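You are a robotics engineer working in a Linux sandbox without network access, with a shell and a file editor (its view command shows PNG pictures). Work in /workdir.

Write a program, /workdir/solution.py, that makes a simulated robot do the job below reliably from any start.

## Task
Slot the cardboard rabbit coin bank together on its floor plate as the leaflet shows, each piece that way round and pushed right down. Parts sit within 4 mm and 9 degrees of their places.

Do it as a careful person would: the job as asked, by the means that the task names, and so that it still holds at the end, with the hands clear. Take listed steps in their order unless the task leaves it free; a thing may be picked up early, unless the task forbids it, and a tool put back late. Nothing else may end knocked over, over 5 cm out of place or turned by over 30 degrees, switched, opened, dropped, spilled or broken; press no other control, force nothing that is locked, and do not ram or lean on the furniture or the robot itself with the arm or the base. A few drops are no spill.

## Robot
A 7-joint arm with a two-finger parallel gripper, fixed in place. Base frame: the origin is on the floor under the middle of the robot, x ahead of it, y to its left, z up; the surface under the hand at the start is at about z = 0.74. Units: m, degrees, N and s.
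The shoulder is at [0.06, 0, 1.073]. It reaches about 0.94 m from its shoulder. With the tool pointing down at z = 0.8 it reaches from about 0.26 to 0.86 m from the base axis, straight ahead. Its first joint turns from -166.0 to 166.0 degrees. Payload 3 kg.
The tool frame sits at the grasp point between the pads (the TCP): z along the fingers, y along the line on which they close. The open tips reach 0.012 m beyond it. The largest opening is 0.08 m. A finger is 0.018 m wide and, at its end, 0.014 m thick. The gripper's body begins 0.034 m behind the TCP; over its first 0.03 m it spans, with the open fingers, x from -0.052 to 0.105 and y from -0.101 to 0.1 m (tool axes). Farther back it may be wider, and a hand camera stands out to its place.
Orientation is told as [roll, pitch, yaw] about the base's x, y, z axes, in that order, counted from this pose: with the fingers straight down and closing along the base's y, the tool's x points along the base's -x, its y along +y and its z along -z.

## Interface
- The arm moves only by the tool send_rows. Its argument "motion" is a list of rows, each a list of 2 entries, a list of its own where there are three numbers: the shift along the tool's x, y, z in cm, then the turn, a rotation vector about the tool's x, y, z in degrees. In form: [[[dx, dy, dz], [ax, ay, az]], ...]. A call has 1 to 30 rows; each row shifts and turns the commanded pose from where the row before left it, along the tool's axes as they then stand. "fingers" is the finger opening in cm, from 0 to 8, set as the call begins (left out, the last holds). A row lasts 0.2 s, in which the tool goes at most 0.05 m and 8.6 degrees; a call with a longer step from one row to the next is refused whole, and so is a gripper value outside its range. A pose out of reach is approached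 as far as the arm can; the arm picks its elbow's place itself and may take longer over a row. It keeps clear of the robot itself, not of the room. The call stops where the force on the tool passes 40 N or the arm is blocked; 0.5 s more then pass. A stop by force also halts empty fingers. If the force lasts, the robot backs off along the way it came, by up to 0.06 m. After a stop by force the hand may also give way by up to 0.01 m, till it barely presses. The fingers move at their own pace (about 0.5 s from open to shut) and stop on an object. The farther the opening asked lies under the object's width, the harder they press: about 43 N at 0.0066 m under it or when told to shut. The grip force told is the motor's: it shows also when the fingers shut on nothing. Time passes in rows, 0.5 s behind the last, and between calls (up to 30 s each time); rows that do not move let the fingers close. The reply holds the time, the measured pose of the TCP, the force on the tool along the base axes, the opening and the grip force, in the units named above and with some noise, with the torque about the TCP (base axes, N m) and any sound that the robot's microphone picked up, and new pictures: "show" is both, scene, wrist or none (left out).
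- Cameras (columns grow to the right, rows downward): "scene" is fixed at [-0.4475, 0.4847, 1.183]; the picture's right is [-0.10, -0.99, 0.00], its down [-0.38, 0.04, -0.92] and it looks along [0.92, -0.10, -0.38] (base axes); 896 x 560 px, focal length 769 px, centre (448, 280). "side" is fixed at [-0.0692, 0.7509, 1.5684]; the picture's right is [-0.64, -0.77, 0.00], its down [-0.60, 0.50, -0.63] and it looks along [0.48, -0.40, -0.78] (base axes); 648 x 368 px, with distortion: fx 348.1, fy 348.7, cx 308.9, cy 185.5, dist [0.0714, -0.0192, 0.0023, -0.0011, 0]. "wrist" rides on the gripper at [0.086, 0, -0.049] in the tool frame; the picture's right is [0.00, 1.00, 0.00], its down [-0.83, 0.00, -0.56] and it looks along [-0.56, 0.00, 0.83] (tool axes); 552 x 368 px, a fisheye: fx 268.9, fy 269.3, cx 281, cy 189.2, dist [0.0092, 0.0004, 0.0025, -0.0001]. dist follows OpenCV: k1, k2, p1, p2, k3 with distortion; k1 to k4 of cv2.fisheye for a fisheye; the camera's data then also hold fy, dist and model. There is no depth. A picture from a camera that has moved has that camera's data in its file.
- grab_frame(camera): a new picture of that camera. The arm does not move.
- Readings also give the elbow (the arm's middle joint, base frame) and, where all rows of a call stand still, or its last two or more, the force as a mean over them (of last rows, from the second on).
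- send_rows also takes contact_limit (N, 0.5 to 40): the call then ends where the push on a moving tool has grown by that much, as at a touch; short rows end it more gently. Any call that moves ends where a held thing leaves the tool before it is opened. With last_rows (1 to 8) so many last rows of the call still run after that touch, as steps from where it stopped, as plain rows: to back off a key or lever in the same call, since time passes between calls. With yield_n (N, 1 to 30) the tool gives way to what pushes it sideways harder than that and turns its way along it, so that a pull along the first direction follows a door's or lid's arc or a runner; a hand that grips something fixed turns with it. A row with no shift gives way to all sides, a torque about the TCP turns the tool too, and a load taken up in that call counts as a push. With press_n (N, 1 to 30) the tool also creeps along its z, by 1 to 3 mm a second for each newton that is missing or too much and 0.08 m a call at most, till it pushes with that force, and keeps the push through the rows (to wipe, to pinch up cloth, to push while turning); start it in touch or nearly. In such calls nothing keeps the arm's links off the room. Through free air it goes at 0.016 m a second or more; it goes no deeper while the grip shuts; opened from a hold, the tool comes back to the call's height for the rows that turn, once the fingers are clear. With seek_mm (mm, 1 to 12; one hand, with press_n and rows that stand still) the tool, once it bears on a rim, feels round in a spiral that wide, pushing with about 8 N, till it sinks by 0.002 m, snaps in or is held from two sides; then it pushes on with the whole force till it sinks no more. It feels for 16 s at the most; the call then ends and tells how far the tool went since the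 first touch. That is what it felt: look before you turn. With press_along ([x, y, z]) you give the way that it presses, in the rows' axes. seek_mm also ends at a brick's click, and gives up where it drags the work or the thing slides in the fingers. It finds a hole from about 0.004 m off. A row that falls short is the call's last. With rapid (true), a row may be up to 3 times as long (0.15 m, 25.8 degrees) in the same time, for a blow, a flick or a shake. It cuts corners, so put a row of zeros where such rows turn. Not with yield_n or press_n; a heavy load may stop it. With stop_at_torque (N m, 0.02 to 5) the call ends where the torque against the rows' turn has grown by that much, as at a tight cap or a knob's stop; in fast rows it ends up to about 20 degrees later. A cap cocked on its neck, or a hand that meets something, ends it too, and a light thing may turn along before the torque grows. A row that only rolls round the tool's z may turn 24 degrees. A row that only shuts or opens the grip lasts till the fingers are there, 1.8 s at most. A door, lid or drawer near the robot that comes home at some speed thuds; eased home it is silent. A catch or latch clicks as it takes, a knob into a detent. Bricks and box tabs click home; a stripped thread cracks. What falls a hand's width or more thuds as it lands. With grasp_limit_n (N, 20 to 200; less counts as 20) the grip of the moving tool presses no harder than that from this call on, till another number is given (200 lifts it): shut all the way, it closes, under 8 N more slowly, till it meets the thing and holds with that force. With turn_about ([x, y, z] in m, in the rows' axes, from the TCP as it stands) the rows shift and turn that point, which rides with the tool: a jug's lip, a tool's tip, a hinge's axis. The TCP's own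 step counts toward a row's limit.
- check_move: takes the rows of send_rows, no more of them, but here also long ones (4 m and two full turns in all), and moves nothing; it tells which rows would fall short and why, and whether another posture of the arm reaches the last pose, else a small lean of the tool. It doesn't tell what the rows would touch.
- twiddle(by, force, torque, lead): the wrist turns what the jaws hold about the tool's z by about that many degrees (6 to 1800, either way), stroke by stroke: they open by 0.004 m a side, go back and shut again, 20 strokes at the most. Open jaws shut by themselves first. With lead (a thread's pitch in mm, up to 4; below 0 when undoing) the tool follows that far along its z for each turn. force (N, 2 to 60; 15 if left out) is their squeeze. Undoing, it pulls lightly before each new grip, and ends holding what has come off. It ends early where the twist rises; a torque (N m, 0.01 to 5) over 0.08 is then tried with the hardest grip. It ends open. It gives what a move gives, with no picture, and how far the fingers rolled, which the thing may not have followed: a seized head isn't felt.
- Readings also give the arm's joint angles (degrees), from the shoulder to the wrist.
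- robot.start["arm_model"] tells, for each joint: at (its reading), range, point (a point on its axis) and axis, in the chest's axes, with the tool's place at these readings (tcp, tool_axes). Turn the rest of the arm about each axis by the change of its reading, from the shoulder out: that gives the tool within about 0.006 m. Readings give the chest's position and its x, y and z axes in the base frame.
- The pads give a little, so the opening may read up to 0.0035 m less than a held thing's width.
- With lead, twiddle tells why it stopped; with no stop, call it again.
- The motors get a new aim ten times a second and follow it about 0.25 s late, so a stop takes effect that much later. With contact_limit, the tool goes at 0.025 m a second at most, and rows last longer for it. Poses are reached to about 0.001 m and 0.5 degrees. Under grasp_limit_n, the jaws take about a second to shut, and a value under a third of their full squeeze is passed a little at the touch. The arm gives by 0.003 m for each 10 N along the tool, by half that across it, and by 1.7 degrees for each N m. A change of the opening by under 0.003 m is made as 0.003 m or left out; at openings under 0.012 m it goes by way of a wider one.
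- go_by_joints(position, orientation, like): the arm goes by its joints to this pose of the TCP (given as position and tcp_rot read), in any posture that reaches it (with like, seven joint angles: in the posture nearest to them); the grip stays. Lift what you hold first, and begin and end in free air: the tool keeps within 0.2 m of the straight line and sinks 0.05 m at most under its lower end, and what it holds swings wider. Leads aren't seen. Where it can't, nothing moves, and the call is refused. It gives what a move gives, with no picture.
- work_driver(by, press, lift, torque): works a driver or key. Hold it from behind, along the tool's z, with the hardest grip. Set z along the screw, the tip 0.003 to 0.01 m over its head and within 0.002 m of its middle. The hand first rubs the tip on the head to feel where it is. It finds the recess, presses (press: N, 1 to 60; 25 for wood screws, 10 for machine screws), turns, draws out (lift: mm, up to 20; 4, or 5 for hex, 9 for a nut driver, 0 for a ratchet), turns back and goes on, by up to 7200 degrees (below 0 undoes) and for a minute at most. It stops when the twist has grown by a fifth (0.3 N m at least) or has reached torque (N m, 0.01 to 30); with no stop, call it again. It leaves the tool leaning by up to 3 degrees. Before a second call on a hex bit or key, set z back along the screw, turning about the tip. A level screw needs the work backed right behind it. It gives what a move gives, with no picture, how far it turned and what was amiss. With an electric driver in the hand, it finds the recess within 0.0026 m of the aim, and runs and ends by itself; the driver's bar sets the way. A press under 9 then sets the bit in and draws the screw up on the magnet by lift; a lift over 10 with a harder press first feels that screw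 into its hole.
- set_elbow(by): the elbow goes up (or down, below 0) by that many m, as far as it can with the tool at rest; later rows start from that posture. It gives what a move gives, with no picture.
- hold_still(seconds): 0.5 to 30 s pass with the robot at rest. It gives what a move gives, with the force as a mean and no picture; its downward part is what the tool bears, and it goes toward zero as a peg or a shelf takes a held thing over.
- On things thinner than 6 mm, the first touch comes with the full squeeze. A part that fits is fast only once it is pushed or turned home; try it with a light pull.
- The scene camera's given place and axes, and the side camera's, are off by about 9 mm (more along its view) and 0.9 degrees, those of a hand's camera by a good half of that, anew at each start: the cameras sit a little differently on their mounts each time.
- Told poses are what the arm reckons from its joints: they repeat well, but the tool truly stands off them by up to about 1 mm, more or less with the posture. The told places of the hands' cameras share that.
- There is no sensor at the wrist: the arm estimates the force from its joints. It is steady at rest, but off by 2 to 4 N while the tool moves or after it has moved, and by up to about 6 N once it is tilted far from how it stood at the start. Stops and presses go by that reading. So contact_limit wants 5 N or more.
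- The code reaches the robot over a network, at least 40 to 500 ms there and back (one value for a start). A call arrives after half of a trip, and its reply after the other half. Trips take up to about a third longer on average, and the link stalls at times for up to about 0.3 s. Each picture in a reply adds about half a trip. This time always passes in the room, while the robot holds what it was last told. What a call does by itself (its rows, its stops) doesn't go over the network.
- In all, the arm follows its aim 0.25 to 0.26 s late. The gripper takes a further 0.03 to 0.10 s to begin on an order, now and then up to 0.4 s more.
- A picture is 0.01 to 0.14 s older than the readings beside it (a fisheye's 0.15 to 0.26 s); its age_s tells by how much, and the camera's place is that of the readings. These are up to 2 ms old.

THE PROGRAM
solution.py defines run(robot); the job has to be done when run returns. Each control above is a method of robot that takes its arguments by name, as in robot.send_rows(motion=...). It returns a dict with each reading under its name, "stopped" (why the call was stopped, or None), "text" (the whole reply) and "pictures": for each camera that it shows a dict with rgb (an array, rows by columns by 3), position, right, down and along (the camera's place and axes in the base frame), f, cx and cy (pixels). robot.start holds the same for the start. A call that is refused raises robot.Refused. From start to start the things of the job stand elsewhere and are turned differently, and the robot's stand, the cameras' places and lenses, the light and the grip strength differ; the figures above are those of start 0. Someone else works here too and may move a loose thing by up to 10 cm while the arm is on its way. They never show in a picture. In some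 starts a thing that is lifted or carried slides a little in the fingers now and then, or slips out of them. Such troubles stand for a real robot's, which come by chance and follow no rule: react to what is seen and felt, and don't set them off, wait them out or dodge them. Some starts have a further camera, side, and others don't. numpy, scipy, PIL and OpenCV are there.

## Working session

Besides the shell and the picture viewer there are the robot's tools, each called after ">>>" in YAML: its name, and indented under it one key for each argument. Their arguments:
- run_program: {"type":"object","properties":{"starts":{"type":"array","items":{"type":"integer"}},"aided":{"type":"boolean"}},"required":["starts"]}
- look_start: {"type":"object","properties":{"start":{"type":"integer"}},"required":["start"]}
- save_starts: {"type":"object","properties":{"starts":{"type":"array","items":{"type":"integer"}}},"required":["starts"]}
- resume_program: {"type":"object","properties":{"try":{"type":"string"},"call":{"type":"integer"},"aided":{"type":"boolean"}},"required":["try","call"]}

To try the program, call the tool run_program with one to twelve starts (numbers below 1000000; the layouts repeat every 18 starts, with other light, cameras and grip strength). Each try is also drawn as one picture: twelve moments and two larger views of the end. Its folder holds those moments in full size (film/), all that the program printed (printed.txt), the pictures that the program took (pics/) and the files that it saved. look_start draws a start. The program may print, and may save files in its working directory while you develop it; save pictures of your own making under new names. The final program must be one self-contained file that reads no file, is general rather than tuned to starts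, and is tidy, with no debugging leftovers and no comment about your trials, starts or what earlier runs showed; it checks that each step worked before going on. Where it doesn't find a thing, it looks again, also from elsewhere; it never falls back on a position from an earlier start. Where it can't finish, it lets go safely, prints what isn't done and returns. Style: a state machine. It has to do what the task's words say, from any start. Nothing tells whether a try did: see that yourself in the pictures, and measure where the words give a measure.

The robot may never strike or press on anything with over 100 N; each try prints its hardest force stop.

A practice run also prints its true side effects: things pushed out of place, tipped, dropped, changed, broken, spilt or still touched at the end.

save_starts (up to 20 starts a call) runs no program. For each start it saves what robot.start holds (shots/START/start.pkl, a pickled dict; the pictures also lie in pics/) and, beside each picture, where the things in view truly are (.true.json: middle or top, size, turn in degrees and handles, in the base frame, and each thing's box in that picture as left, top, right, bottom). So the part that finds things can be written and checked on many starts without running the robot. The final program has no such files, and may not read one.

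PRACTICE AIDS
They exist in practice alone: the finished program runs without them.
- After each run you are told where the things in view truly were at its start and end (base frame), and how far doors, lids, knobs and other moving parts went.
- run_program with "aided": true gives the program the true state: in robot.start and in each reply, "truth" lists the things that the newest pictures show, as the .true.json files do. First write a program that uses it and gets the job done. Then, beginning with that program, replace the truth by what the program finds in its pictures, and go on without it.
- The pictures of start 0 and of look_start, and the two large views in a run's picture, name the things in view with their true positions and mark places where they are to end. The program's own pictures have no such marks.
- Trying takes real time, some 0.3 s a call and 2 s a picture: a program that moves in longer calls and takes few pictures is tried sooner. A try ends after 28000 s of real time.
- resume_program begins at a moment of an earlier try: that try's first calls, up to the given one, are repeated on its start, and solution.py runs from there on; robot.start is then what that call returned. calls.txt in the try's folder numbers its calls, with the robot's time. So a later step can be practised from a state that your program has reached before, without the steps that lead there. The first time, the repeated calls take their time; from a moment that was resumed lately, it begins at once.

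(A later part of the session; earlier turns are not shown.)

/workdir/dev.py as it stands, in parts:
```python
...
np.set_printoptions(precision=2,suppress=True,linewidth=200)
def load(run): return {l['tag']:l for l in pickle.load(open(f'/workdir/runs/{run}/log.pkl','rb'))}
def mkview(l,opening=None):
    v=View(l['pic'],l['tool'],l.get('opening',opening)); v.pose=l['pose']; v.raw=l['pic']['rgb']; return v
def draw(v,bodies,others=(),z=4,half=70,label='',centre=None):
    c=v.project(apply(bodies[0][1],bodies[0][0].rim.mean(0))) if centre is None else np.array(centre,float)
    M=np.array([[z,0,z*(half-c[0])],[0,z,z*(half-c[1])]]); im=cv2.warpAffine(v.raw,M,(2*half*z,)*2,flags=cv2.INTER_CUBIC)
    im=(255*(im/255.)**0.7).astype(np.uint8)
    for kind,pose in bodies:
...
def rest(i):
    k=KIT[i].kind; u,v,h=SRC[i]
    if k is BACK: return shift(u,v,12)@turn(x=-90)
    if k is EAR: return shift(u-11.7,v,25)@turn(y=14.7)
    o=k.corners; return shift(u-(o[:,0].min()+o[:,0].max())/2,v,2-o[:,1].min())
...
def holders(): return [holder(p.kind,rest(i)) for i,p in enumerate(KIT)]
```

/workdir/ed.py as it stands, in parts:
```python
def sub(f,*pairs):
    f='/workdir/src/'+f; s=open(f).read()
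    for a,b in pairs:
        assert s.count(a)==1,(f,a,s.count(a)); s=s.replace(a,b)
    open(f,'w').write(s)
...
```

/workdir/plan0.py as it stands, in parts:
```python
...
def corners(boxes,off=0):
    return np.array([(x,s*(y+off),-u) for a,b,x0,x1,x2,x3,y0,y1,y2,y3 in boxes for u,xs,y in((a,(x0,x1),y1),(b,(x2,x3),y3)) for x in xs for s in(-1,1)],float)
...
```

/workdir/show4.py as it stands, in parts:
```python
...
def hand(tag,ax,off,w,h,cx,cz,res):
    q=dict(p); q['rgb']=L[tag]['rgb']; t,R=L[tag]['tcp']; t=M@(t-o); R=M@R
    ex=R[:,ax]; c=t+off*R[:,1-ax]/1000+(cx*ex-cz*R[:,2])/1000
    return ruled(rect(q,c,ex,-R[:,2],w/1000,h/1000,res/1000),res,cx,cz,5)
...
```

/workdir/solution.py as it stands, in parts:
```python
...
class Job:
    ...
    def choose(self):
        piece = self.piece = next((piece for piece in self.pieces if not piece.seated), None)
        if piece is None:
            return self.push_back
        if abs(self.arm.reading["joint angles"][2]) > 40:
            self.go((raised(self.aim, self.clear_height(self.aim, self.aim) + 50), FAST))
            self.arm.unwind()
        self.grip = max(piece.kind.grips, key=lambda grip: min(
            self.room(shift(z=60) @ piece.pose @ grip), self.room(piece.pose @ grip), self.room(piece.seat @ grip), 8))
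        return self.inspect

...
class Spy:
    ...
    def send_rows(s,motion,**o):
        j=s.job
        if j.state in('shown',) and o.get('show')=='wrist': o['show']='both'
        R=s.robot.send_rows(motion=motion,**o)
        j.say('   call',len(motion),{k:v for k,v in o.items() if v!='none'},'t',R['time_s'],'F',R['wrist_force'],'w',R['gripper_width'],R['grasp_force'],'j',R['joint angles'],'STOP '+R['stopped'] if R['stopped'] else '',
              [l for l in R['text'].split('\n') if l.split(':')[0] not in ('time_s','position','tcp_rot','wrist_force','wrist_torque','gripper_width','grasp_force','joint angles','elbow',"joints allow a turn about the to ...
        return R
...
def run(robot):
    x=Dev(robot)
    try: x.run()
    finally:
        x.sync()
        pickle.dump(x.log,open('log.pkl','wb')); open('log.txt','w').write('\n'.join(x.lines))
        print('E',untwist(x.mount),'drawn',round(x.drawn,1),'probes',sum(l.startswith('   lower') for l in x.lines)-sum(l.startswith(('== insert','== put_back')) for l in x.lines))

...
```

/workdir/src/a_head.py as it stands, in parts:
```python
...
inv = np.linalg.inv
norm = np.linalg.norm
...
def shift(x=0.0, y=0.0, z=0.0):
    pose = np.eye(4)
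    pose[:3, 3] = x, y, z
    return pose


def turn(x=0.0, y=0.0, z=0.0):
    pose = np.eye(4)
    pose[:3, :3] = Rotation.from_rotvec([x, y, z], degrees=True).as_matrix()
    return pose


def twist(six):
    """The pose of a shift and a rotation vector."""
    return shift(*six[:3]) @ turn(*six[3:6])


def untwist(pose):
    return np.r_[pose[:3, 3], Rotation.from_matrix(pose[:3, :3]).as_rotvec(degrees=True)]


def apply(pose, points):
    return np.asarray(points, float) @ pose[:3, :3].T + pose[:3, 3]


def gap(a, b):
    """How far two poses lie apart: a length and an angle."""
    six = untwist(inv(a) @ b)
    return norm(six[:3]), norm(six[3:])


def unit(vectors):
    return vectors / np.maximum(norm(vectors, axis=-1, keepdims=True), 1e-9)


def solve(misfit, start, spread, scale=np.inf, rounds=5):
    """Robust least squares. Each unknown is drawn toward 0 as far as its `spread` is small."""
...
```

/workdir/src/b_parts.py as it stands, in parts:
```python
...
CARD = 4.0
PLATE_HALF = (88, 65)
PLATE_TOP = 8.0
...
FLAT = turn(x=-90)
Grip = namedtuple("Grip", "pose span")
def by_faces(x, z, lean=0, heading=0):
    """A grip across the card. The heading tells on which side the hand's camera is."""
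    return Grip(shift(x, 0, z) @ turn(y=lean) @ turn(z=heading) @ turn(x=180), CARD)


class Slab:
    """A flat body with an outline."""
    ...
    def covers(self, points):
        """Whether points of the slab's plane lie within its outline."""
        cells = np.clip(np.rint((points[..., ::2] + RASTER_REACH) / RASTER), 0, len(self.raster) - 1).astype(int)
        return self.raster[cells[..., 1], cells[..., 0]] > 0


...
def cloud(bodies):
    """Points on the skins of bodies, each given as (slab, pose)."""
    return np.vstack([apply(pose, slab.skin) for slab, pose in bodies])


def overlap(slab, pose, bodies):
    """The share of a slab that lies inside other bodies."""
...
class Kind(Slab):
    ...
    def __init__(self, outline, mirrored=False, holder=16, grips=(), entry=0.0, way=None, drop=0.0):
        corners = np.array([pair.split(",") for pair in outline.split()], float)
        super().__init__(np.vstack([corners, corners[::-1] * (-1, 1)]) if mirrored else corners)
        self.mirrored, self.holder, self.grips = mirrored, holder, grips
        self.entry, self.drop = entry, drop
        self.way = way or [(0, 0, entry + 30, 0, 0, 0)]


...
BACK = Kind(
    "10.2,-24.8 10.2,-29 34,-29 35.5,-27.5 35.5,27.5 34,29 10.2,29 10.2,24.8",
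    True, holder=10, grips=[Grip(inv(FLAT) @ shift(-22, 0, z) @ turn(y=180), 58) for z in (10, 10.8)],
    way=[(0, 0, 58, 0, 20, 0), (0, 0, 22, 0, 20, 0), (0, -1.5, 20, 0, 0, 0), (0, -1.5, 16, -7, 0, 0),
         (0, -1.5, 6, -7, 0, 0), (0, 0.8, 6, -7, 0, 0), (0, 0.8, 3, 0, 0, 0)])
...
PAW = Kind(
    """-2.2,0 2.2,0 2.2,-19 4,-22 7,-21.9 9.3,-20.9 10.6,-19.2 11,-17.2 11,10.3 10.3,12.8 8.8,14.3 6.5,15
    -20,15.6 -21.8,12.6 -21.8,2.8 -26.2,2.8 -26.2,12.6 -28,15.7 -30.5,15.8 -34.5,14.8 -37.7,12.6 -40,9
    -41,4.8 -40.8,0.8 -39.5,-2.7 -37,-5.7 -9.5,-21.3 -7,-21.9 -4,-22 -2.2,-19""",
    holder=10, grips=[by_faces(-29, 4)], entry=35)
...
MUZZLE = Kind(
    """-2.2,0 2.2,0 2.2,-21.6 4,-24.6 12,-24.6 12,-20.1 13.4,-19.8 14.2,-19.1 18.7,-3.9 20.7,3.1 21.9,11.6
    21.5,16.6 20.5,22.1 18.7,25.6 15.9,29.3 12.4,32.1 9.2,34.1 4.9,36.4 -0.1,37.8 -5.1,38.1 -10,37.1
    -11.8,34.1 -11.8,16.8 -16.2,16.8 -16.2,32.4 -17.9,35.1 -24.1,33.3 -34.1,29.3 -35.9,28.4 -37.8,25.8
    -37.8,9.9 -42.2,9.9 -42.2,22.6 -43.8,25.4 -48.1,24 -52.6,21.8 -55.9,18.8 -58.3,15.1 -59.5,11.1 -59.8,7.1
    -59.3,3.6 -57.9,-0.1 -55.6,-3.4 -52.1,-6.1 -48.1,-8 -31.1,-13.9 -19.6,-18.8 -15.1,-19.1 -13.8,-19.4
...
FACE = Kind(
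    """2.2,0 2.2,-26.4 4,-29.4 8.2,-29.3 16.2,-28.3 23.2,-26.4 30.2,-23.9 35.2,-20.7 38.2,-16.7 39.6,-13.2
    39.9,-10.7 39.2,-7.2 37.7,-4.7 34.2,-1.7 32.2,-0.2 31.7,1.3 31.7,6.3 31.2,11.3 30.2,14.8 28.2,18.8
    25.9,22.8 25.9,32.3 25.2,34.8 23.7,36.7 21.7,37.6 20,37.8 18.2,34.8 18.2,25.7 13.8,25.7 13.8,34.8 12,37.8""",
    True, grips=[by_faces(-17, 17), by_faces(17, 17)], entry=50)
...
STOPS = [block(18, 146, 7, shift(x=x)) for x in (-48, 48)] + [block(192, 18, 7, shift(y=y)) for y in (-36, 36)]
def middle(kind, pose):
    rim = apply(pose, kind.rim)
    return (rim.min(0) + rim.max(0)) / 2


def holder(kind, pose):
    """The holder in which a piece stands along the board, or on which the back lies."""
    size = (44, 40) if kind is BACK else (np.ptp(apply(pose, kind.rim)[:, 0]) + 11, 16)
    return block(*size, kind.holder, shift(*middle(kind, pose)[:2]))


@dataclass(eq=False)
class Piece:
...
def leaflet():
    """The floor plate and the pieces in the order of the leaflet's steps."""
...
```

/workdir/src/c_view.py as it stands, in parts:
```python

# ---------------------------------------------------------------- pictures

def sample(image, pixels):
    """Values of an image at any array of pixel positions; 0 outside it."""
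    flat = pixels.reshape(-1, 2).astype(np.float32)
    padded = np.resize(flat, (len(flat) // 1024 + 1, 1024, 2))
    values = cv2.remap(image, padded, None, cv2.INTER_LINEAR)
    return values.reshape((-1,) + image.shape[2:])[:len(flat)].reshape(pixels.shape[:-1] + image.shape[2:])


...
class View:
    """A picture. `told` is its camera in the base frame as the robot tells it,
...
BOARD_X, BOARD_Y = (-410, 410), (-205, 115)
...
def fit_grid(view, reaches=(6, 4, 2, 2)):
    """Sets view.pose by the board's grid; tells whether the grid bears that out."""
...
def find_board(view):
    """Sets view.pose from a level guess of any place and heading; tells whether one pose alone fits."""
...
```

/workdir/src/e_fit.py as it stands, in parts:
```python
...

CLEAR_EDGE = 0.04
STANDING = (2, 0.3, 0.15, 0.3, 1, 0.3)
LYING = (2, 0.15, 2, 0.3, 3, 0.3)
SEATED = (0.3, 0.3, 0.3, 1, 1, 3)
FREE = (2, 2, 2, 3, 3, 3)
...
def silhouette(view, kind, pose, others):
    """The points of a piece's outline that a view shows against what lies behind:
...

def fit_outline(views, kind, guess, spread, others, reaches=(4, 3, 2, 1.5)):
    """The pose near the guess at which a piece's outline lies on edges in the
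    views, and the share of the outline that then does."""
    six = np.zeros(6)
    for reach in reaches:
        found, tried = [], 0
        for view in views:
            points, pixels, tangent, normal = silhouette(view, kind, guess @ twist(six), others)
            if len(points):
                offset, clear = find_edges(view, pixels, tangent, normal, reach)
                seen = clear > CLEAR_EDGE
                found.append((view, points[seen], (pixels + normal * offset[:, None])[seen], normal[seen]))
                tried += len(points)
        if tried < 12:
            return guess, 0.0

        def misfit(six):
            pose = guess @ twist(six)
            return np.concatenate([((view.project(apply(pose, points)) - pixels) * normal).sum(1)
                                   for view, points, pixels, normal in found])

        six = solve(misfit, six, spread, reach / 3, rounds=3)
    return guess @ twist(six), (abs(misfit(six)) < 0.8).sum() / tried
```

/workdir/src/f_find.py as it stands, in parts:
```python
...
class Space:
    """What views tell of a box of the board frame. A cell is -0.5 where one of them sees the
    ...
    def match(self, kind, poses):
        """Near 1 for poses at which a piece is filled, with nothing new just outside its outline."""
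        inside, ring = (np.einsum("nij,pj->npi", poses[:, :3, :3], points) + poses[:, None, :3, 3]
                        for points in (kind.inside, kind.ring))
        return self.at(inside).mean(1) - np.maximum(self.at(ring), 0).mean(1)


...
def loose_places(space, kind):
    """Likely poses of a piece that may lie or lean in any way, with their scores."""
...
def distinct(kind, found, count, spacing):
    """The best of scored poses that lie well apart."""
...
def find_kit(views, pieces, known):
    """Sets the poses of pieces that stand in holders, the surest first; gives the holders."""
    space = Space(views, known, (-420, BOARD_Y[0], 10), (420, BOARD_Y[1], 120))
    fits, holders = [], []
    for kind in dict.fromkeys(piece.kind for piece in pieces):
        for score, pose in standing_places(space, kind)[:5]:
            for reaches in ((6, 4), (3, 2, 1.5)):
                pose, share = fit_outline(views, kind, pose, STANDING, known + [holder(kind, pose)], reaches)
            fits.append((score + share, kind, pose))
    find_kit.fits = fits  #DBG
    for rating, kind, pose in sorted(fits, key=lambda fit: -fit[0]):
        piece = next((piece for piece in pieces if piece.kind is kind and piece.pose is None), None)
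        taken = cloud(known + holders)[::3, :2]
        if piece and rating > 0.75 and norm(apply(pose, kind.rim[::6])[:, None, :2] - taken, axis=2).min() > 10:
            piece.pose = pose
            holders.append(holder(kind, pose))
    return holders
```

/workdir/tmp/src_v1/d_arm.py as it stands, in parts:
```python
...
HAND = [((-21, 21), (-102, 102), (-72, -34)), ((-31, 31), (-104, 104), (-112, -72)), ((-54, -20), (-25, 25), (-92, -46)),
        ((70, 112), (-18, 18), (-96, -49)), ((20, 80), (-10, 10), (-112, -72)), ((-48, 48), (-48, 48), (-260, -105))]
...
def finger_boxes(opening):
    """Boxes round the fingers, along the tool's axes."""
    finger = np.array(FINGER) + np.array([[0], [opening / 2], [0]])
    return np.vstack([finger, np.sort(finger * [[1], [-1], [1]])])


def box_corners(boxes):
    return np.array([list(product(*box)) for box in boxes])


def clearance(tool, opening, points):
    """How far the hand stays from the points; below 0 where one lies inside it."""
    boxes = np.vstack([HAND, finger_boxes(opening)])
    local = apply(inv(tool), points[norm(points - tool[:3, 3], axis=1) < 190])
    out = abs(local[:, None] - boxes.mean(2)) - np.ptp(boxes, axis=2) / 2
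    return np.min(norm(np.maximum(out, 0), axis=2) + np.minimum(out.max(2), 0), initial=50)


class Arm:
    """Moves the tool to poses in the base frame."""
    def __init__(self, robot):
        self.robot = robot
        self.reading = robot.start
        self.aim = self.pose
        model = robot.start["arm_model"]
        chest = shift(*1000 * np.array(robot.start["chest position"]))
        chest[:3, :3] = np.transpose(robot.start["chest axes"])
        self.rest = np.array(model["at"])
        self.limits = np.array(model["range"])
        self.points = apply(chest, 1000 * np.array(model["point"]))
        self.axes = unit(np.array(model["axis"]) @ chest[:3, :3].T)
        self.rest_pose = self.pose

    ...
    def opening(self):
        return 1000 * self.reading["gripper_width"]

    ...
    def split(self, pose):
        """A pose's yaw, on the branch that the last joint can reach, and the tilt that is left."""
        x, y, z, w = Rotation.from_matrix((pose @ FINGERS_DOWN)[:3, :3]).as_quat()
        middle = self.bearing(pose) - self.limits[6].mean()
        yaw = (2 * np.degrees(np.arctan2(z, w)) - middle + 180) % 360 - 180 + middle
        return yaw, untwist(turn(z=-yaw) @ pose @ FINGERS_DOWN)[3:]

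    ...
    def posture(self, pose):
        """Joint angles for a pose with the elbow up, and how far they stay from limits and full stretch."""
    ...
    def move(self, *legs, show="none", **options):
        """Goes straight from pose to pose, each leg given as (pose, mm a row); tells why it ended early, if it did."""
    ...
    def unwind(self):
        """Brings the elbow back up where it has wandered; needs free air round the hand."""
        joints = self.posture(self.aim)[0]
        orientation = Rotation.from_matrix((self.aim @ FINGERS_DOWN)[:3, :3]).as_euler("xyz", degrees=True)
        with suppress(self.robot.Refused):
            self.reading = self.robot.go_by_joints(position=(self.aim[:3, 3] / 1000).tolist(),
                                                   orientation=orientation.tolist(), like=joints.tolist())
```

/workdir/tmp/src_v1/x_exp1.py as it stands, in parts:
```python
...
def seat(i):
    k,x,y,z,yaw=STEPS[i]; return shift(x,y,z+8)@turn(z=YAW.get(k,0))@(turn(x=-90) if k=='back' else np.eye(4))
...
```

```bash
cd /workdir && python - <<'E'
from ed import *
sub('f_find.py',('''            for reaches in ((6, 4), (3, 2, 1.5)):
                pose, share = fit_outline(views, kind, pose, STANDING, known + [holder(kind, pose)], reaches)
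''','''            pose, share = fit_outline(views, kind, pose, ROUGHLY_STANDING, known + [holder(kind, pose)], WIDE)
'''))
sub('e_fit.py',('LYING = (','ROUGHLY_STANDING = (3, 2, 0.15, 0.3, 1, 0.3)\nLYING = ('),('CLEAR_EDGE = 0.04\n','CLEAR_EDGE = 0.04\nNARROW, WIDE = (4, 3, 2, 1.5), (6, 4, 3, 2, 1.5)\n'),('reaches=(4, 3, 2, 1.5)','reaches=NARROW'))
open('src/f_find.py','a').write('''

def levelled(kind, pose):
    """The pose laid flat on the board, the plate or a holder, if it is nearly so; else None."""
    centre, normal = apply(pose, kind.centre), pose[:3, 1] * np.sign(pose[2, 1])
    level = min((0, PLATE_TOP, kind.holder), key=lambda level: abs(level + 3 - centre[2]))
    if normal[2] < np.cos(np.radians(4)) or abs(level + 3 - centre[2]) > 2.5:
        return None
    righted = turn(*np.degrees(np.cross(normal, (0, 0, 1)))) @ shift(*-centre) @ pose
    return shift(*centre[:2], level + CARD / 2) @ righted


def find_loose(views, kind, known, low, high, hints=()):
    """The pose of a piece that lies, leans or stands anyhow within a box, or None."""
    space, fits = Space(views, known, low, high), []
    for pose in [pose for _, pose in loose_places(space, kind)] + list(hints):
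        pose, share = fit_outline(views, kind, pose, FREE, known, WIDE)
        flat = levelled(kind, pose)
        if flat is not None:
            pose = fit_outline(views, kind, flat, LYING, known)[0]
        if overlap(kind, pose, known) < 0.15:
            fits.append((share + space.match(kind, pose[None])[0], pose))
            fits[-1] = (Rated(fits[-1][0], share), pose)  #DBG
    find_loose.fits = distinct(kind, fits, 4, 4)  #DBG
    rating, pose = max(fits, key=lambda fit: fit[0], default=(0, None))
    return pose if rating > 0.7 else None
class Rated(float):  #DBG
    def __new__(c, v, share): o = float.__new__(c, v); o.share = share; return o  #DBG
''')
open('src/f_grips.py','w').write('''

# ---------------------------------------------------------------- gripping a piece that is not in its holder

MOST_TILT = 54
PAD = np.array(list(product(range(-8, 9, 4), [0], range(-6, 11, 4))))


def upright(heading):
    return turn(z=heading) @ turn(x=180)


def tilt(tool):
    return np.degrees(np.arccos(np.clip(-tool[2, 2], -1, 1)))


def wide(grip):
    """The opening with which the fingers come to a grip."""
    return min(grip.span + 11.5, 80)


def lowest(tool, opening):
    """The height of the hand's lowest point."""
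    return apply(tool, box_corners(np.vstack([HAND, finger_boxes(opening)])))[..., 2].min()


def face_grips(kind):
    """Grips across the card from all round its outline, each with a measure of its flaws."""
    for lean in range(-180, 180, 10):
        rim = apply(turn(y=-lean), kind.rim)
        for x, depth in product(np.arange(rim[:, 0].min() + 6, rim[:, 0].max() - 5, 9), (2, 12, 22)):
            spot = apply(turn(y=lean), (x, 0, rim[abs(rim[:, 0] - x) < 9, 2].max() - depth))
            for heading in (0, 180):
                grip = by_faces(spot[0], spot[2], lean, heading)
                covered = kind.covers(apply(grip.pose, PAD)).mean()
                if covered > 0.4:
                    yield grip, 20 * (1 - covered) + 0.1 * norm(spot - kind.centre)


def edge_grips(kind):
    """Pinches between edges that face each other, each with a measure of its flaws."""
    for spin in range(0, 180, 6):
        rim, outward = apply(turn(y=-spin), kind.rim), apply(turn(y=-spin), kind.outward)
        for z in np.arange(rim[:, 2].min() + 4, rim[:, 2].max() - 3, 5):
            band = np.flatnonzero(abs(rim[:, 2] - z) < 4)
            left, right = band[rim[band, 0].argmin()], band[rim[band, 0].argmax()]
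            span = rim[right, 0] - rim[left, 0]
            slant = np.degrees(np.arccos(min(-outward[left, 0], outward[right, 0], 1)))
            if span > 76 or slant > 32:
                continue
            between = turn(y=spin) @ shift(rim[left, 0] + span / 2, 0, z)
            flaw = 15 + slant + 0.2 * norm(between[:3, 3] - kind.centre) + 3 * max(span - 70, 0)
            for side, heading, lean, depth in product((0, 180), (-90, 90), (-50, -25, 0, 25), (1.3, 5)):
                tip = between @ turn(z=side) @ inv(FLAT) @ shift(z=-depth) @ turn(z=heading) @ turn(y=lean)
                yield Grip(tip @ upright(0) @ shift(-9 * np.sign(lean), 0, -12), span), flaw - depth


def stances(kind):
    """The poses in which a piece can be left on the board, over the origin."""
    if kind is BACK:
        yield shift(z=CARD / 2) @ FLAT
        return
    hull = cv2.approxPolyDP(np.float32(kind.corners[ConvexHull(kind.corners).vertices]), 0.8, True)[:, 0]
    for a, b in zip(hull, np.roll(hull, -1, 0)):
        if 3 < (kind.centre[::2] - a) @ unit(b - a) < norm(b - a) - 3:
            pose = turn(y=np.degrees(np.arctan2(*(b - a)[::-1]))) @ shift(*-kind.centre)
            yield shift(z=-apply(pose, kind.rim)[:, 2].min()) @ pose


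def ways_down(kind, grips):
    """Which of the grips can leave a piece in which stance. The first pairs are
    those after which the piece's usual grip is nearest to hand."""
    options = []
    for stance in stances(kind):
        awkward = min(tilt(stance @ grip.pose) + 40 * (lowest(stance @ grip.pose, wide(grip)) < 0.3)
                      for grip in kind.grips)
        awkward = 0.2 * awkward if awkward < MOST_TILT - 8 else 60 + awkward
        for grip, flaw in grips:
            tool = stance @ grip.pose
            if tilt(tool) < MOST_TILT:
                short = max(1.5 - lowest(tool, wide(grip)), 0)
                if short < 20:
                    options.append((awkward + flaw + 3 * short + 0.1 * tilt(tool), grip, shift(z=short) @ stance))
    return [option[1:] for option in sorted(options, key=lambda option: option[0])]
''')
sub('b_parts.py',('''        self.entry, self.drop = entry, drop
''','''        self.entry, self.drop = entry, drop
'''),('''@dataclass(eq=False)''','''def nearest_twin(kind, pose, reference):
    """Of the poses that a symmetric piece's outline cannot tell apart, the one turned least from a reference."""
    flips = [np.eye(4), turn(z=180), turn(x=180), turn(y=180)][:4 if kind is BACK else 2 if kind.mirrored else 1]
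    return min((pose @ flip for flip in flips), key=lambda twin: gap(twin, reference)[1])


@dataclass(eq=False)'''))
E
cat > src/g_job.py <<'E'


# ---------------------------------------------------------------- the job

FAST, SLOW, CREEP = 45, 8, 2
BOARD_HEIGHT = 747
EASY_REACH = 645
PROBES = [(0, 0), (0, 0.7), (0, -0.7), (1.2, 0), (-1.2, 0), (0, 1.4), (0, -1.4)]
MOST_SETBACKS, MOST_GRASPS = 8, 10


class Surprise(Exception):
    """Something did not go as planned; the job goes on by way of the state `recover`."""


def raised(pose, height):
    return shift(z=max(height - pose[2, 3], 0)) @ pose


def displaced(pose, six):
    """A pose shifted, and turned about its own origin, along the board's axes."""
    return shift(*pose[:3, 3]) @ twist(six) @ shift(*-pose[:3, 3]) @ pose


class Job:
    """The state machine. Each state is a method that returns the next one."""

    def __init__(self, robot):
        self.arm = Arm(robot)
        self.pieces, self.fixtures = leaflet(), list(STOPS)
        self.start_view = View(robot.start["pictures"]["wrist"], self.arm.pose, self.arm.opening)
        self.camera = inv(self.arm.pose) @ self.start_view.told
        self.mount = np.eye(4)
        self.board = self.board_at_start = None
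        self.piece = self.grip = self.hold = self.aside = None
        self.felt = 0.0
        self.setbacks = self.grasps = 0
        self.resume = self.locate

    def run(self):
        state = self.locate
        while state:
            self.enter(state)  #DBG
            try:
                state = state()
            except Surprise as surprise:
                print(f"{state.__name__}, {self.piece.name if self.piece else 'board'}: {str(surprise)[:60]}")
                self.setbacks += 1
                state = self.recover if self.setbacks <= MOST_SETBACKS else self.leave
        undone = [piece.name for piece in self.pieces if not piece.seated]
        print("Not done: " + ", ".join(undone) if undone else "The rabbit is put together.")

    # ------------------------------------------------------------ moving

    @property
    def here(self):
        return inv(self.board) @ self.arm.pose

    @property
    def aim(self):
        return inv(self.board) @ self.arm.aim

    @property
    def holding(self):
        if self.hold is None:
            return False
        least, most = (-3.6, 1.5) if self.grip.span == CARD else (-7, 4)
        return least < self.arm.opening - self.grip.span < most

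    def bodies(self, but=None):
        return self.fixtures + [(piece.kind, piece.pose) for piece in self.pieces
                                if piece.pose is not None and piece is not but]

    def room(self, *tools):
        return min(self.arm.posture(self.board @ tool)[1] for tool in tools)

    def reachable(self, tools):
        return max(tools, key=lambda tool: min(self.room(tool), 8))

    def feel(self, *legs, **options):
        """A move that may end early; tells why it did."""
        return self.arm.move(*[(self.board @ pose, step) for pose, step in legs], **options)

    def go(self, *legs, **options):
        why = self.feel(*legs, **options)
        if why:
            raise Surprise(why)

    def clear_height(self, start, goal):
        """How high the tool has to be to pass over all that stands near its way."""
        way = np.linspace(start[:2, 3], goal[:2, 3], 12)
        top = 115 if any(piece.pose is None for piece in self.pieces) else 40
        for slab, pose in self.bodies(self.piece if self.hold is not None else None):
            rim = apply(pose, slab.rim)
            if norm(rim[::8, None, :2] - way, axis=2).min() < 140:
                top = max(top, rim[:, 2].max())
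        hanging = max(tool[2, 3] - lowest(tool, self.arm.opening) for tool in (start, goal))
        if self.hold is not None:
            hanging = max(hanging, *(tool[2, 3] - apply(tool @ self.hold, self.piece.kind.rim)[:, 2].min() + 12
                                     for tool in (start, goal)))
        return top + hanging + 22

    def way_to(self, goal):
        height = self.clear_height(self.aim, goal)
        return [(raised(self.aim, height), FAST), (raised(goal, height), FAST), (goal, 30)]

    # ------------------------------------------------------------ looking

    def picture(self, *legs, **options):
        self.go(*legs, show="wrist", **options)
        view = View(self.arm.reading["pictures"]["wrist"], self.arm.pose, self.arm.opening)
        view.pose = inv(self.board) @ view.told @ self.mount
        return view

    def look(self, *legs, **options):
        """Moves, takes a picture and sets the board's place by it; a change has to show twice."""
        view = self.picture(*legs, **options)
        for _ in range(3):
            expected = view.pose
            if fit_grid(view):
                self.board = view.told @ self.mount @ inv(view.pose)
                if gap(expected, view.pose)[0] < 3:
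                    return view
            view = self.picture()
        raise Surprise("the board is not where it was")

    def look_from(self, eyes, **options):
        return [self.look(*self.way_to(eye), **options) for eye in eyes]

    def eye(self, place, heading, target=None):
        """The tool's pose with the camera at a place; with a target, leaned most of the way toward it."""
        pose = upright(heading)
        if target is not None:
            axis = np.cross((pose @ self.camera)[:3, 2], unit(np.subtract(target, place)))
            pose = turn(*np.degrees(axis) * 0.8) @ pose
        pose = shift(*place - (pose @ self.camera @ self.mount)[:3, 3]) @ pose
        return raised(pose, self.clear_height(pose, pose))

    def eyes_round(self, centre, out, up):
        """Tool poses in a ring round a point, as far as the arm and the leaflet allow."""
        eyes = [self.eye(centre + apply(turn(z=heading), (out, 0, up)), heading, centre)
                for heading in range(-210, 121, 30)]
        return [eye for eye in eyes if (eye @ self.camera)[1, 3] < BOARD_Y[1] + 25 and self.room(eye) > 8]

    def eyes_on(self, piece, count):
        """The tool poses that show most of a piece."""
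        centre = middle(piece.kind, piece.pose)

        def shown(eye):
            view = copy(self.start_view)
            view.pose = eye @ self.camera
            tangents = silhouette(view, piece.kind, piece.pose, self.bodies(piece))[2]
            return norm(tangents, axis=1).sum() * abs(unit(view.pose[:3, 3] - centre) @ piece.pose[:3, 1])

        return sorted(self.eyes_round(centre, 150, 130), key=shown, reverse=True)[:count]

    def overview(self, tool):
        view = self.picture(*self.way_to(tool))
        return view if find_board(view) else None

    def find_again(self):
        for x, y, z in ((0, -150, 230), (0, -150, 330), (150, -200, 330), (-150, -200, 330)):
            tool = shift(x, y, z) @ upright(-90)
            view = self.overview(raised(tool, self.clear_height(tool, tool)))
            if view:
                self.board = view.told @ self.mount @ inv(view.pose)
                return
        raise Surprise("the board is not in sight")

    # ------------------------------------------------------------ the board and the kit

    def locate(self):
        """Finds the board, in the first picture or else from places over the table."""
        self.board = shift(z=BOARD_HEIGHT)
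        view = self.start_view
        view.pose = inv(self.board) @ view.told
        bearings = iter(self.arm.bearing(self.arm.pose) + np.array([0, -25, 25, -50, 50, -75]))
        while self.setbacks or not find_board(view):
            bearing = next(bearings, None)
            if bearing is None:
                raise Surprise("the board is not in sight")
            view = self.picture((turn(z=bearing) @ shift(450, 0, 330) @ upright(180), FAST))
            if find_board(view):
                break
        self.board = view.told @ inv(view.pose)
        return self.calibrate

    def calibrate(self):
        """Finds how the camera sits on the hand. Views between which only the wrist rolls count most."""
        spot = shift(0, -100, 175 + 15 * self.setbacks)
        stands = [(spot @ upright(heading), 1) for heading in (-180, -90, 0)]
        for leans in ((-22, -17, -12), (28, 22, 16)):
            tools = [spot @ shift(y=2.5 * lean) @ turn(x=lean) @ upright(-90) for lean in leans]
            stands.append((self.reachable(tools), 0.4))
        views = [(self.overview(tool), weight) for tool, weight in stands]
        if not all(view for view, _ in views):
            raise Surprise("the board is not in sight")

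        def misfit(x):
            return np.concatenate([
                untwist(inv(self.board @ twist(x[6:]) @ view.pose) @ view.told @ twist(x[:6]))
                * (1, 1, 1, 5, 5, 5) * weight for view, weight in views])

        x = solve(misfit, np.zeros(12), 100)
        if abs(misfit(x)).max() > 2:
            raise Surprise("the views disagree")
        self.mount, self.board = twist(x[:6]), self.board @ twist(x[6:])
        return self.draw_nearer

    def slide_board(self, edge, height, by):
        """Slides the board along its y, with both fingertips at a height behind an edge."""
        way = np.sign(by)
        touch = shift(0, edge - 9 * way, height + 12) @ upright(-90)
        behind = shift(y=-7 * way) @ touch
        self.look(*self.way_to(shift(z=30) @ behind), fingers=8)
        self.go((behind, 4), contact_limit=10)
        self.feel((shift(y=by + 2.5 * way) @ touch, CREEP))
        off = shift(y=-7 * way) @ self.aim
        self.go((off, SLOW), (shift(z=30) @ off, SLOW))
        self.find_again()

    def draw_nearer(self):
        """Draws the board closer, by the plate's far stops, if its last row is at the arm's full stretch."""
        self.resume = self.draw_nearer
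        for _ in range(3):
            too_far = -apply(inv(self.board), self.arm.points[1])[1] - EASY_REACH
            by = min(too_far, 43 - self.drawn)
            if by < 5:
                break
            if self.board_at_start is None:
                self.board_at_start = self.board
            self.slide_board(PLATE_HALF[1] + 8, 2.5, -by)
        return self.survey

    @property
    def drawn(self):
        return 0 if self.board_at_start is None else (inv(self.board) @ self.board_at_start)[1, 3]

    def survey(self):
        """Finds the pieces from four places over each half of the board, and from others if need be."""
        self.resume = self.survey
        views = []
        for x in (240, 170):
            for side, heading in ((1, 180), (-1, 0)):
                stands = [[((side * (x - 120), y, 250), heading) for y in (70, 40, 10, -20, -50)],
                          [((side * x, y, 300), -90, (side * x, y + 10, 0)) for y in (-60, -100, -140)],
                          [((side * x, y, 230), -90, (side * x, 40, 50)) for y in (-130, -160, -190)],
                          [((side * x, y, 200), -90, (side * x, -110, 20)) for y in (-290, -260, -230)]]
                eyes = [self.reachable([self.eye(*stand) for stand in options]) for options in stands[::side]]
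                views += self.look_from([eye for eye in eyes if self.room(eye) > 3], fingers=8)
            self.fixtures += find_kit(views, [piece for piece in self.missing if piece.kind is not BACK], self.bodies())
            for piece in self.missing:
                if piece.kind is BACK:
                    self.find_back(piece, views)
            if not self.missing:
                break
        return self.choose

    @property
    def missing(self):
        return [piece for piece in self.pieces if piece.pose is None]

    def find_back(self, piece, views):
        pose = find_loose(views, BACK, self.bodies(), (BOARD_X[0], BOARD_Y[0], 0), (BOARD_X[1], BOARD_Y[1], 40))
        if pose is not None:
            piece.pose = nearest_twin(BACK, pose, FLAT)
            self.fixtures.append(holder(BACK, pose))

    # ------------------------------------------------------------ one piece

    def choose(self):
        self.piece = next((piece for piece in self.pieces if not piece.seated), None)
        self.setbacks = self.grasps = 0
        if self.piece is None:
            return self.push_back
        self.resume = self.search
        if abs(self.arm.reading["joint angles"][2]) > 40:
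            self.go((raised(self.aim, self.clear_height(self.aim, self.aim) + 50), FAST))
            self.arm.unwind()
        return self.search if self.piece.pose is None else self.inspect

    def inspect(self):
        """Takes a close look at the piece in its holder."""
        piece = self.piece
        views = self.look_from(self.eyes_on(piece, 1), fingers=wide(piece.kind.grips[0]) / 10)
        pose, share = fit_outline(views, piece.kind, piece.pose, LYING if piece.kind is BACK else STANDING,
                                  self.bodies(piece))
        self.note("inspect", piece.pose, pose, share)  #DBG
        if share < 0.35:
            raise Surprise("not where it was")
        piece.pose = pose
        return self.plan

    def fits(self, tool, grip, world, margin=1.0):
        """Whether the open hand can come to a pose along its fingers, and rise from there."""
        opening = wide(grip)
        ways = (tool, tool @ shift(z=-15), tool @ shift(z=-40), shift(z=25) @ tool)
        return (tilt(tool) < MOST_TILT and lowest(tool, opening) > 0.3
                and all(clearance(way, opening, world) > margin for way in ways)
                and self.room(tool, shift(z=60) @ tool) > 1)

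    def plan(self):
        """Picks a grip that leads to the seat, or else one with which the piece can be stood aside."""
        piece, kind = self.piece, self.piece.kind
        self.grasps += 1
        if self.grasps > MOST_GRASPS:
            return self.leave
        world = cloud(self.bodies(piece))
        usual = [grip for grip in kind.grips if self.fits(piece.pose @ grip.pose, grip, world, -1)]
        if usual:
            self.aside, self.grip = None, max(usual, key=lambda grip: min(8, self.room(
                shift(z=60) @ piece.pose @ grip.pose, piece.pose @ grip.pose, piece.seat @ grip.pose)))
            return self.grasp
        grips = [(grip, flaw) for grip, flaw in (*face_grips(kind), *edge_grips(kind))
                 if tilt(piece.pose @ grip.pose) < MOST_TILT]
        for grip, stance in ways_down(kind, grips):
            if self.fits(piece.pose @ grip.pose, grip, world) and clearance(grip.pose, wide(grip), kind.skin) > 1:
                self.grip, self.aside = grip, self.free_place(grip, stance, world)
                if self.aside is not None:
                    return self.grasp
        raise Surprise("no grip fits")

    def free_place(self, grip, stance, world):
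        """Where on the bare board the hand can leave the piece in a stance, or None."""
        spots = np.array(list(product(range(-360, 361, 20), range(-150, 51, 10))))
        free = np.array([norm(world[::5, :2] - spot, axis=1).min() for spot in spots])
        spot = spots[np.argmax(np.minimum(free, 75) - 0.05 * abs(spots[:, 0]))]
        places = (shift(*spot) @ turn(z=yaw) @ stance for yaw in (0, 180, 30, -30, 150, -150, 60, -60, 120, -120, 90, -90))
        return next((place for place in places if self.fits(place @ grip.pose, grip, world, 8)), None)

    def grasp(self):
        piece, grip = self.piece, self.grip
        tool = piece.pose @ grip.pose
        between = apply(inv(grip.pose), piece.kind.rim)
        above = tool @ shift(z=min(between[abs(between[:, 0]) < 20, 2].min() - 20, -20))
        self.look(*self.way_to(above), fingers=wide(grip) / 10)
        self.go((tool, 5), contact_limit=10)
        for _ in range(3):
            if not self.feel(fingers=0, grasp_limit_n=200 if grip.span == CARD else 20):
                break
            self.go(fingers=wide(grip) / 10)
            self.go((tool, 5), contact_limit=10)
        off = untwist(inv(self.here) @ tool)
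        self.hold = twist(off * (1, 0, 1, 0, 1, 0)) @ inv(grip.pose)
        if not self.holding:
            raise Surprise("not in the fingers")
        return self.carry if self.aside is None else self.stand_aside

    def place(self):
        """The piece's seat as the pieces that it slots into really stand."""
        piece, planned, real = self.piece, [], []
        for other in self.pieces:
            if other.name in piece.into:
                foot = apply(other.seat, apply(inv(other.seat), piece.seat[:3, 3]) * (1, 0, 1))
                joint = [foot, foot + (0, 0, piece.kind.entry)]
                planned += list(apply(inv(piece.seat), joint))
                real += list(apply(other.pose @ inv(other.seat), joint))
        six = solve(lambda six: (apply(piece.seat @ twist(six), planned) - real).ravel(), np.zeros(6), 20, rounds=2)
        return piece.seat @ twist(six)

    def carry_to(self, pose):
        """Lifts the piece out of where it is and takes it to a pose."""
        lifted = shift(z=25) @ self.aim
        goal = pose @ inv(self.hold)
        clear = self.clear_height(self.aim, goal)
        self.look((lifted, SLOW), (raised(lifted, clear), FAST), (raised(goal, clear), FAST), (goal, 25))
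        if not self.holding:
            raise Surprise("it left the fingers")

    def carry(self):
        self.carry_to(displaced(self.place(), self.piece.kind.way[0]))
        return self.insert

    def insert(self):
        """Feels the piece down, a little aside where it is blocked. One that has slid in the
        fingers is home while the hand is still high, so what is felt does not decide alone."""
        kind, place = self.piece.kind, self.place()
        if kind.way[1:]:
            self.go(*[(displaced(place, six) @ inv(self.hold), 4) for six in kind.way[1:]], contact_limit=14)
        tool = place @ inv(self.hold)
        along = place[:3, 0] if self.grip.span == CARD else tool[:3, 0]
        up = place[:3, abs(place[2, :3]).argmax()]
        up = up * np.sign(up[2])
        for x, y in PROBES:
            aside = x * along + y * np.cross(up, along)
            if x or y:
                self.go((shift(*up * 3) @ self.aim, SLOW), (shift(*aside + up * (self.felt + 3)) @ tool, SLOW))
            self.feel((shift(*aside + up * (kind.drop or -2.5)) @ tool, CREEP), contact_limit=8)
            self.felt = (self.here - tool)[:3, 3] @ up
            self.note("lower", shift(*aside) @ tool, self.here, self.felt)  #DBG
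            if not self.holding:
                raise Surprise("it left the fingers")
            if self.felt < np.clip(kind.entry - 2, 2.2, 11):
                break
        if self.felt > max(kind.entry - 2, 20):
            raise Surprise("blocked")
        return self.release

    def let_go(self, pose, away):
        """Opens the fingers a little and draws them off the piece, which is left at a pose."""
        span = self.grip.span
        self.go(fingers=min(span + (8 if span > CARD else 4.5), 80) / 10)
        self.piece.pose, self.hold = pose, None
        self.go((away, SLOW))

    def release(self):
        piece = self.piece
        place = piece.seat if piece.into[0] in ("muzzle", "face") else self.place()
        self.go((shift(z=max(piece.kind.drop, self.felt)) @ place @ inv(self.hold), SLOW))
        self.let_go(self.place(), shift(z=45) @ self.aim)
        return self.press if piece.kind.drop else self.verify

    def press(self):
        """Pushes down, with shut fingertips, a piece that the hand could not take all the way."""
        piece = self.piece
        top = piece.kind.rim[abs(piece.kind.rim[:, 0]) < 2, 2].max()
        touch = shift(*apply(piece.pose, (0, 0, top))) @ turn(y=-15) @ upright(0) @ shift(z=-12)
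        self.look(*self.way_to(touch @ shift(z=-15)), fingers=0)
        self.feel((shift(z=-5) @ touch, CREEP), contact_limit=8)
        self.note("press", touch, self.here, 0)  #DBG
        self.go((touch @ shift(z=-25), SLOW))
        return self.verify

    def at_home(self, pose):
        off = untwist(pose @ inv(self.piece.seat))
        way = middle(self.piece.kind, pose) - middle(self.piece.kind, self.piece.seat)
        return way[2] < 2 and norm(way) < 4 and norm(off[3:]) < 8

    def verify(self):
        """Looks whether the piece is right down, and how the pieces that will bear others stand."""
        piece = self.piece
        piece.pose = self.place()
        views = self.look_from(self.eyes_on(piece, 2))
        fits = [fit_outline(views, piece.kind, shift(z=height) @ piece.pose, SEATED, self.bodies(piece))
                for height in (0, 4, 8)]
        for pose, share in fits:  #DBG
            self.note("verify", piece.seat, pose, share)  #DBG
        pose, share = max(fits, key=lambda fit: fit[1] + 0.1 * self.at_home(fit[0]))
        if share < 0.35 or not self.at_home(pose):
            raise Surprise("not seen in its place")
        piece.seated = True
        for other in self.pieces:
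            if other.seated and other.kind in (PAW, MUZZLE, FACE):
                pose, share = fit_outline(views, other.kind, other.pose, SEATED, self.bodies(other))
                self.note("bearer " + other.name, other.seat, pose, share)  #DBG
                if share > 0.5:
                    other.pose = pose
        return self.choose

    # ------------------------------------------------------------ setbacks

    def recover(self):
        """Gets the hand clear and finds the board anew."""
        piece = self.piece
        if self.hold is not None and not self.holding:
            piece.pose, self.hold = self.here @ self.hold, None
        if self.hold is None and self.arm.opening < 15:
            self.go(fingers=1.5)
        self.go((shift(z=25 + (piece.kind.entry if self.holding else 10)) @ self.aim, SLOW))
        if self.resume == self.locate:
            return self.locate
        self.find_again()
        if not self.holding:
            return self.resume
        world = cloud(self.bodies(piece))
        places = (self.free_place(grip, stance, world) for grip, stance in ways_down(piece.kind, [(self.grip, 0)]))
        self.aside = next((place for place in places if place is not None), None)
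        return self.carry if self.aside is None else self.stand_aside

    def stand_aside(self):
        """Leaves the piece on the bare board, where it can be seen and gripped anew."""
        self.carry_to(shift(z=30) @ self.aside)
        self.feel((self.aside @ inv(self.hold), CREEP), contact_limit=8)
        self.let_go(self.aside, self.aim @ shift(z=-45))
        return self.search

    def search(self):
        """Looks for the piece round the place where it was last, then all over the board."""
        piece, kind = self.piece, self.piece.kind
        last = FLAT if piece.pose is None else piece.pose
        spot = middle(kind, last)[:2]
        spots = [spot] + sorted(product(range(-320, 321, 160), (-130, 20)), key=lambda other: norm(other - spot))
        hints = [last] + [shift(z=height) @ self.place() for height in np.arange(0, kind.entry + 8, 5)]
        for x, y in spots:
            eyes = self.eyes_round(np.array([x, y, 20]), 130, 200)
            views = self.look_from(eyes[::max(round(len(eyes) / 5), 1)], fingers=8)
            pose = find_loose(views, kind, self.bodies(piece), (x - 140, y - 140, 0), (x + 140, y + 140, 210), hints)
            self.found(pose)  #DBG
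            if pose is not None:
                piece.pose = nearest_twin(kind, pose, last)
                return self.examine
        return self.leave

    def examine(self):
        """Takes a close look at a piece that was searched for."""
        piece, kind = self.piece, self.piece.kind
        views = self.look_from(self.eyes_on(piece, 3))
        spread = FREE if levelled(kind, piece.pose) is None else LYING
        pose, share = fit_outline(views, kind, piece.pose, spread, self.bodies(piece))
        self.note("examine", piece.pose, pose, share)  #DBG
        if share < 0.3:
            raise Surprise("not where it seemed to be")
        piece.pose = pose
        piece.seated = self.at_home(nearest_twin(kind, pose, piece.seat))
        return self.choose if piece.seated else self.plan

    # ------------------------------------------------------------ the end

    def push_back(self):
        self.resume = self.push_back
        for _ in range(4):
            if self.drawn > 2.5:
                self.slide_board(BOARD_Y[0], -4.5, self.drawn)
        return self.leave

    def leave(self):
        """Puts down what the hand still holds and takes the hand clear."""
        if self.holding:
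            low = shift(0, -140, 14) @ shift(*-self.aim[:3, 3]) @ self.aim
            self.feel(*self.way_to(raised(low, 130)))
            self.feel((low, 5), contact_limit=8)
            self.feel(fingers=wide(self.grip) / 10)
        self.feel((raised(self.aim, 330), FAST))
        return None
E
cat > src/x_dev.py <<'E'

import pickle,sys,time
np.set_printoptions(precision=1,suppress=True,linewidth=200)
class Spy:
    def __init__(s,robot,job): s.robot=robot; s.job=job; s.start=robot.start; s.Refused=robot.Refused
    def go_by_joints(s,**o): s.job.say('   joints'); return s.robot.go_by_joints(**o)
    def send_rows(s,motion,**o):
        j=s.job; R=j.hook(motion,o) or s.robot.send_rows(motion=motion,**o)
        j.say('   call',len(motion),{k:v for k,v in o.items() if v!='none'},'t',R['time_s'],'F',R['wrist_force'],'w',R['gripper_width'],R['grasp_force'],'j',R['joint angles'],'STOP '+R['stopped'] if R['stopped'] else '',
              [l for l in R['text'].split('\n') if l.split(':')[0] not in ('time_s','position','tcp_rot','wrist_force','wrist_torque','gripper_width','grasp_force','joint angles','elbow',"joints allow a turn about the tool's z of",'chest position','chest axes','truth','mean force') and not l.startswith('stop')] or '')
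        return R
class Dev(Job):
    def __init__(s,robot):
        s.tags=[]; s.lines=[]; s.state='start'; s.count={}; s.real=robot; s.file=open('log.pks','wb')
        super().__init__(Spy(robot,s))
    def hook(s,motion,o): return None
    def say(s,*a): s.lines.append(' '.join(str(x) for x in a)[:700])
    def enter(s,state):
        s.state=state.__name__; s.say('==',s.state,s.piece.name if s.piece else '')
        if s.state=='grasp': s.say('   grip span',round(s.grip.span,1),'tool',untwist(s.piece.pose@s.grip.pose@turn(x=180)),'aside',None if s.aside is None else untwist(s.aside))
    def note(s,tag,a,b,q): s.say('  ',tag,untwist(inv(a)@b),round(float(q),2))
    def found(s,pose):
        for r,P in find_loose.fits: s.say('   found %.2f share %.2f'%(r,r.share),middle(s.piece.kind,P),'n',(100*P[:3,1]).round())
    def picture(s,*a,**o):
        v=super().picture(*a,**o); R=s.arm.reading
        i=s.pieces.index(s.piece)-1 if s.piece else -1; key='%d %s'%(i,s.state); n=s.count[key]=s.count.get(key,-1)+1
        s.sync()
        s.last=(dict(tag=key+str(n),pic=R['pictures']['wrist'],tool=s.arm.pose,opening=s.arm.opening,pose=v.pose,pred=v.pose,E=s.mount,truth=R.get('truth'),hold=s.hold,time=R['time_s'],poses=[p.pose for p in s.pieces],seated=[p.seated for p in s.pieces],
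                     fixtures=[(k.corners,2*k.half,P) for k,P in s.fixtures]),v)
        s.say('   pic',key+str(n))
        return v
    last=None
    def sync(s):
        if s.last: s.last[0]['pose']=s.last[1].pose; pickle.dump(s.last[0],s.file); s.last=None
MAKE=Dev
def run(robot):
    x=MAKE(robot)
    try: x.run()
    finally:
        x.sync(); x.file.close(); open('log.txt','w').write('\n'.join(x.lines))
        print('drawn',round(x.drawn,1),'probes',sum(l.startswith('   lower') for l in x.lines)-sum(l.startswith('== insert') for l in x.lines),'t',x.arm.reading['time_s'])
E
cat > build_dev.sh <<'E'
cat src/a_head.py src/b_parts.py src/c_view.py src/d_arm.py src/e_fit.py src/f_find.py src/f_grips.py src/g_job.py src/x_dev.py $1 > solution.py && python -c "import solution"
E
python - <<'E'
s=open('/workdir/dev.py').read()
s=s.replace("def load(run): return {l['tag']:l for l in pickle.load(open(f'/workdir/runs/{run}/log.pkl','rb'))}","""def load(run):
    if os.path.exists(f'/workdir/runs/{run}/log.pkl'): return {l['tag']:l for l in pickle.load(open(f'/workdir/runs/{run}/log.pkl','rb'))}
    f=open(f'/workdir/runs/{run}/log.pks','rb'); L={}
    try:
        while 1: l=pickle.load(f); L[l['tag']]=l
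    except (EOFError,pickle.UnpicklingError): return L
def world(l,but=None): return [(Slab(c,t),P) for c,t,P in l['fixtures']]+[(p.kind,P) for i,(p,P) in enumerate(zip(leaflet(),l['poses'])) if P is not None and i-1!=but]""")
open('/workdir/dev.py','w').write(s)
E
sh build_dev.sh
cat > t_plan.py <<'E'
from dev import *
import sys,time,types
r=types.SimpleNamespace(start=pickle.load(open('shots/%s/start.pkl'%sys.argv[1],'rb')))
j=Job(r); j.locate(); j.fixtures+=holders(); print(apply(inv(j.board),j.arm.points[1]))
rng=np.random.default_rng(int(sys.argv[1]))
for i in (1,2,3,4,5,7,9,10,11,12,13,15):
    for n,p in enumerate(j.pieces[1:]): p.pose=p.seat if n<i else rest(n)
    p=j.piece=j.pieces[i+1]; k=p.kind
    starts=[shift(0,-140,2)@turn(z=rng.uniform(0,360))@turn(y=180*(k is not BACK and rng.random()<.5))@FLAT@shift(*-k.centre)]+[shift(0,-140)@s for s in stances(k)]
    out=[]; t=time.time()
    for P in starts:
        p.pose=P; j.grasps=0; steps=[]
        try:
            while len(steps)<4:
                j.plan()
                if j.aside is None: steps.append('ok%d'%tilt(p.pose@j.grip.pose)); break
                low=apply(j.aside,k.rim)[:,2].min(); steps.append('%s>%d%s'%('F' if j.grip.span==CARD else 'E%d'%j.grip.span,np.degrees(np.arctan2(j.aside[2,0],j.aside[2,2])),'(+%d)'%low if low>.5 and k is not BACK else ''))
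                p.pose=shift(z=-low+(2 if k is BACK else 0))@j.aside
        except Surprise: steps.append('NONE')
        out.append(('flat' if P is starts[0] else '%d'%np.degrees(np.arctan2(P[2,0],P[2,2])))+': '+' '.join(steps))
    print('%-10s'%p.name,round(time.time()-t),' | '.join(out),flush=True)
E
OMP_NUM_THREADS=1 timeout 560 python t_plan.py 0
```

```text
[  45.61 -539.85  328.47]
near flank 4 flat: E61>0 ok0 | 89: ok49 | 0: ok0 | -115: F>-115 F>-115 F>-115 F>-115 | -168: F>89 ok49 | -180: F>89 ok49
chest      11 flat: E72>124 F>124 F>124 F>124 | 124: F>124 F>124 F>124 F>124 | 0: ok0 | -124: F>-124 F>-124 F>-124 F>-124 | -180: F>-124 F>-124 F>-124 F>-124
rump       8 flat: E70>-169 F>-89 F>0 ok20 | 89: F>0 ok0 | 0: ok0 | -89: F>0 ok20 | -157: F>-89 F>0 ok20 | -169: F>-89 F>0 ok20 | -180: F>-89 F>0 ok20 | 169: F>-89 F>0 ok20 | 157: F>89 F>0 ok0
back       1 flat: E49>0 ok0 | 0: E49>0 ok0
tail       6 flat: E51>35(+7) ok5 | 89: F>35 F>35 ok5 | 35: ok5 | -28: F>35 ok5 | -71: F>-28 F>35 ok5 | -169: F>-169 F>89(+6) F>35 F>35
near foot  4 flat: E14>-74(+2) F>0 ok25 | 160: F>160 F>160 F>160 F>160 | 0: F>0 ok25 | -74: F>0(+5) ok25
near paw   7 flat: E43>-89(+7) F>-89 F>-89 F>-89 | -89: F>-89 F>-89 F>-89 F>-89 | -177: F>-177 F>-89 F>-89 F>-89 | 29: F>29 F>29 F>29 F>29
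carrot     8 flat: E24>-84 F>4(+1) ok17 | -94: F>-84 F>4 ok17 | 171: F>171(+1) F>-94 F>-84 F>4 | 4: F>4 ok17 | -84: F>4 ok17
muzzle     6 flat: E60>-72(+0) F>-72 F>-72 F>-72 | 38: F>38 ok38 | -72: F>-72 F>-72 F>-72 F>-72 | -122: F>-72 F>-72 F>-72 F>-72
face       11 flat: E67>-109 F>-109 F>-109 F>-109 | 109: F>109 F>109 F>109 F>109 | -3: ok3 | -109: F>-109 F>-109 F>-109 F>-109 | -180: F>-109 F>-109 F>-109 F>-109
whiskers   2 flat: E37>0(+9) ok0 | 0: ok0 | -180: F>-180 F>-180 F>-180 F>-180
near ear   4 flat: NONE | -2: ok2 | -78: F>-2 ok2 | 94: F>94 F>94 F>94 F>94
```

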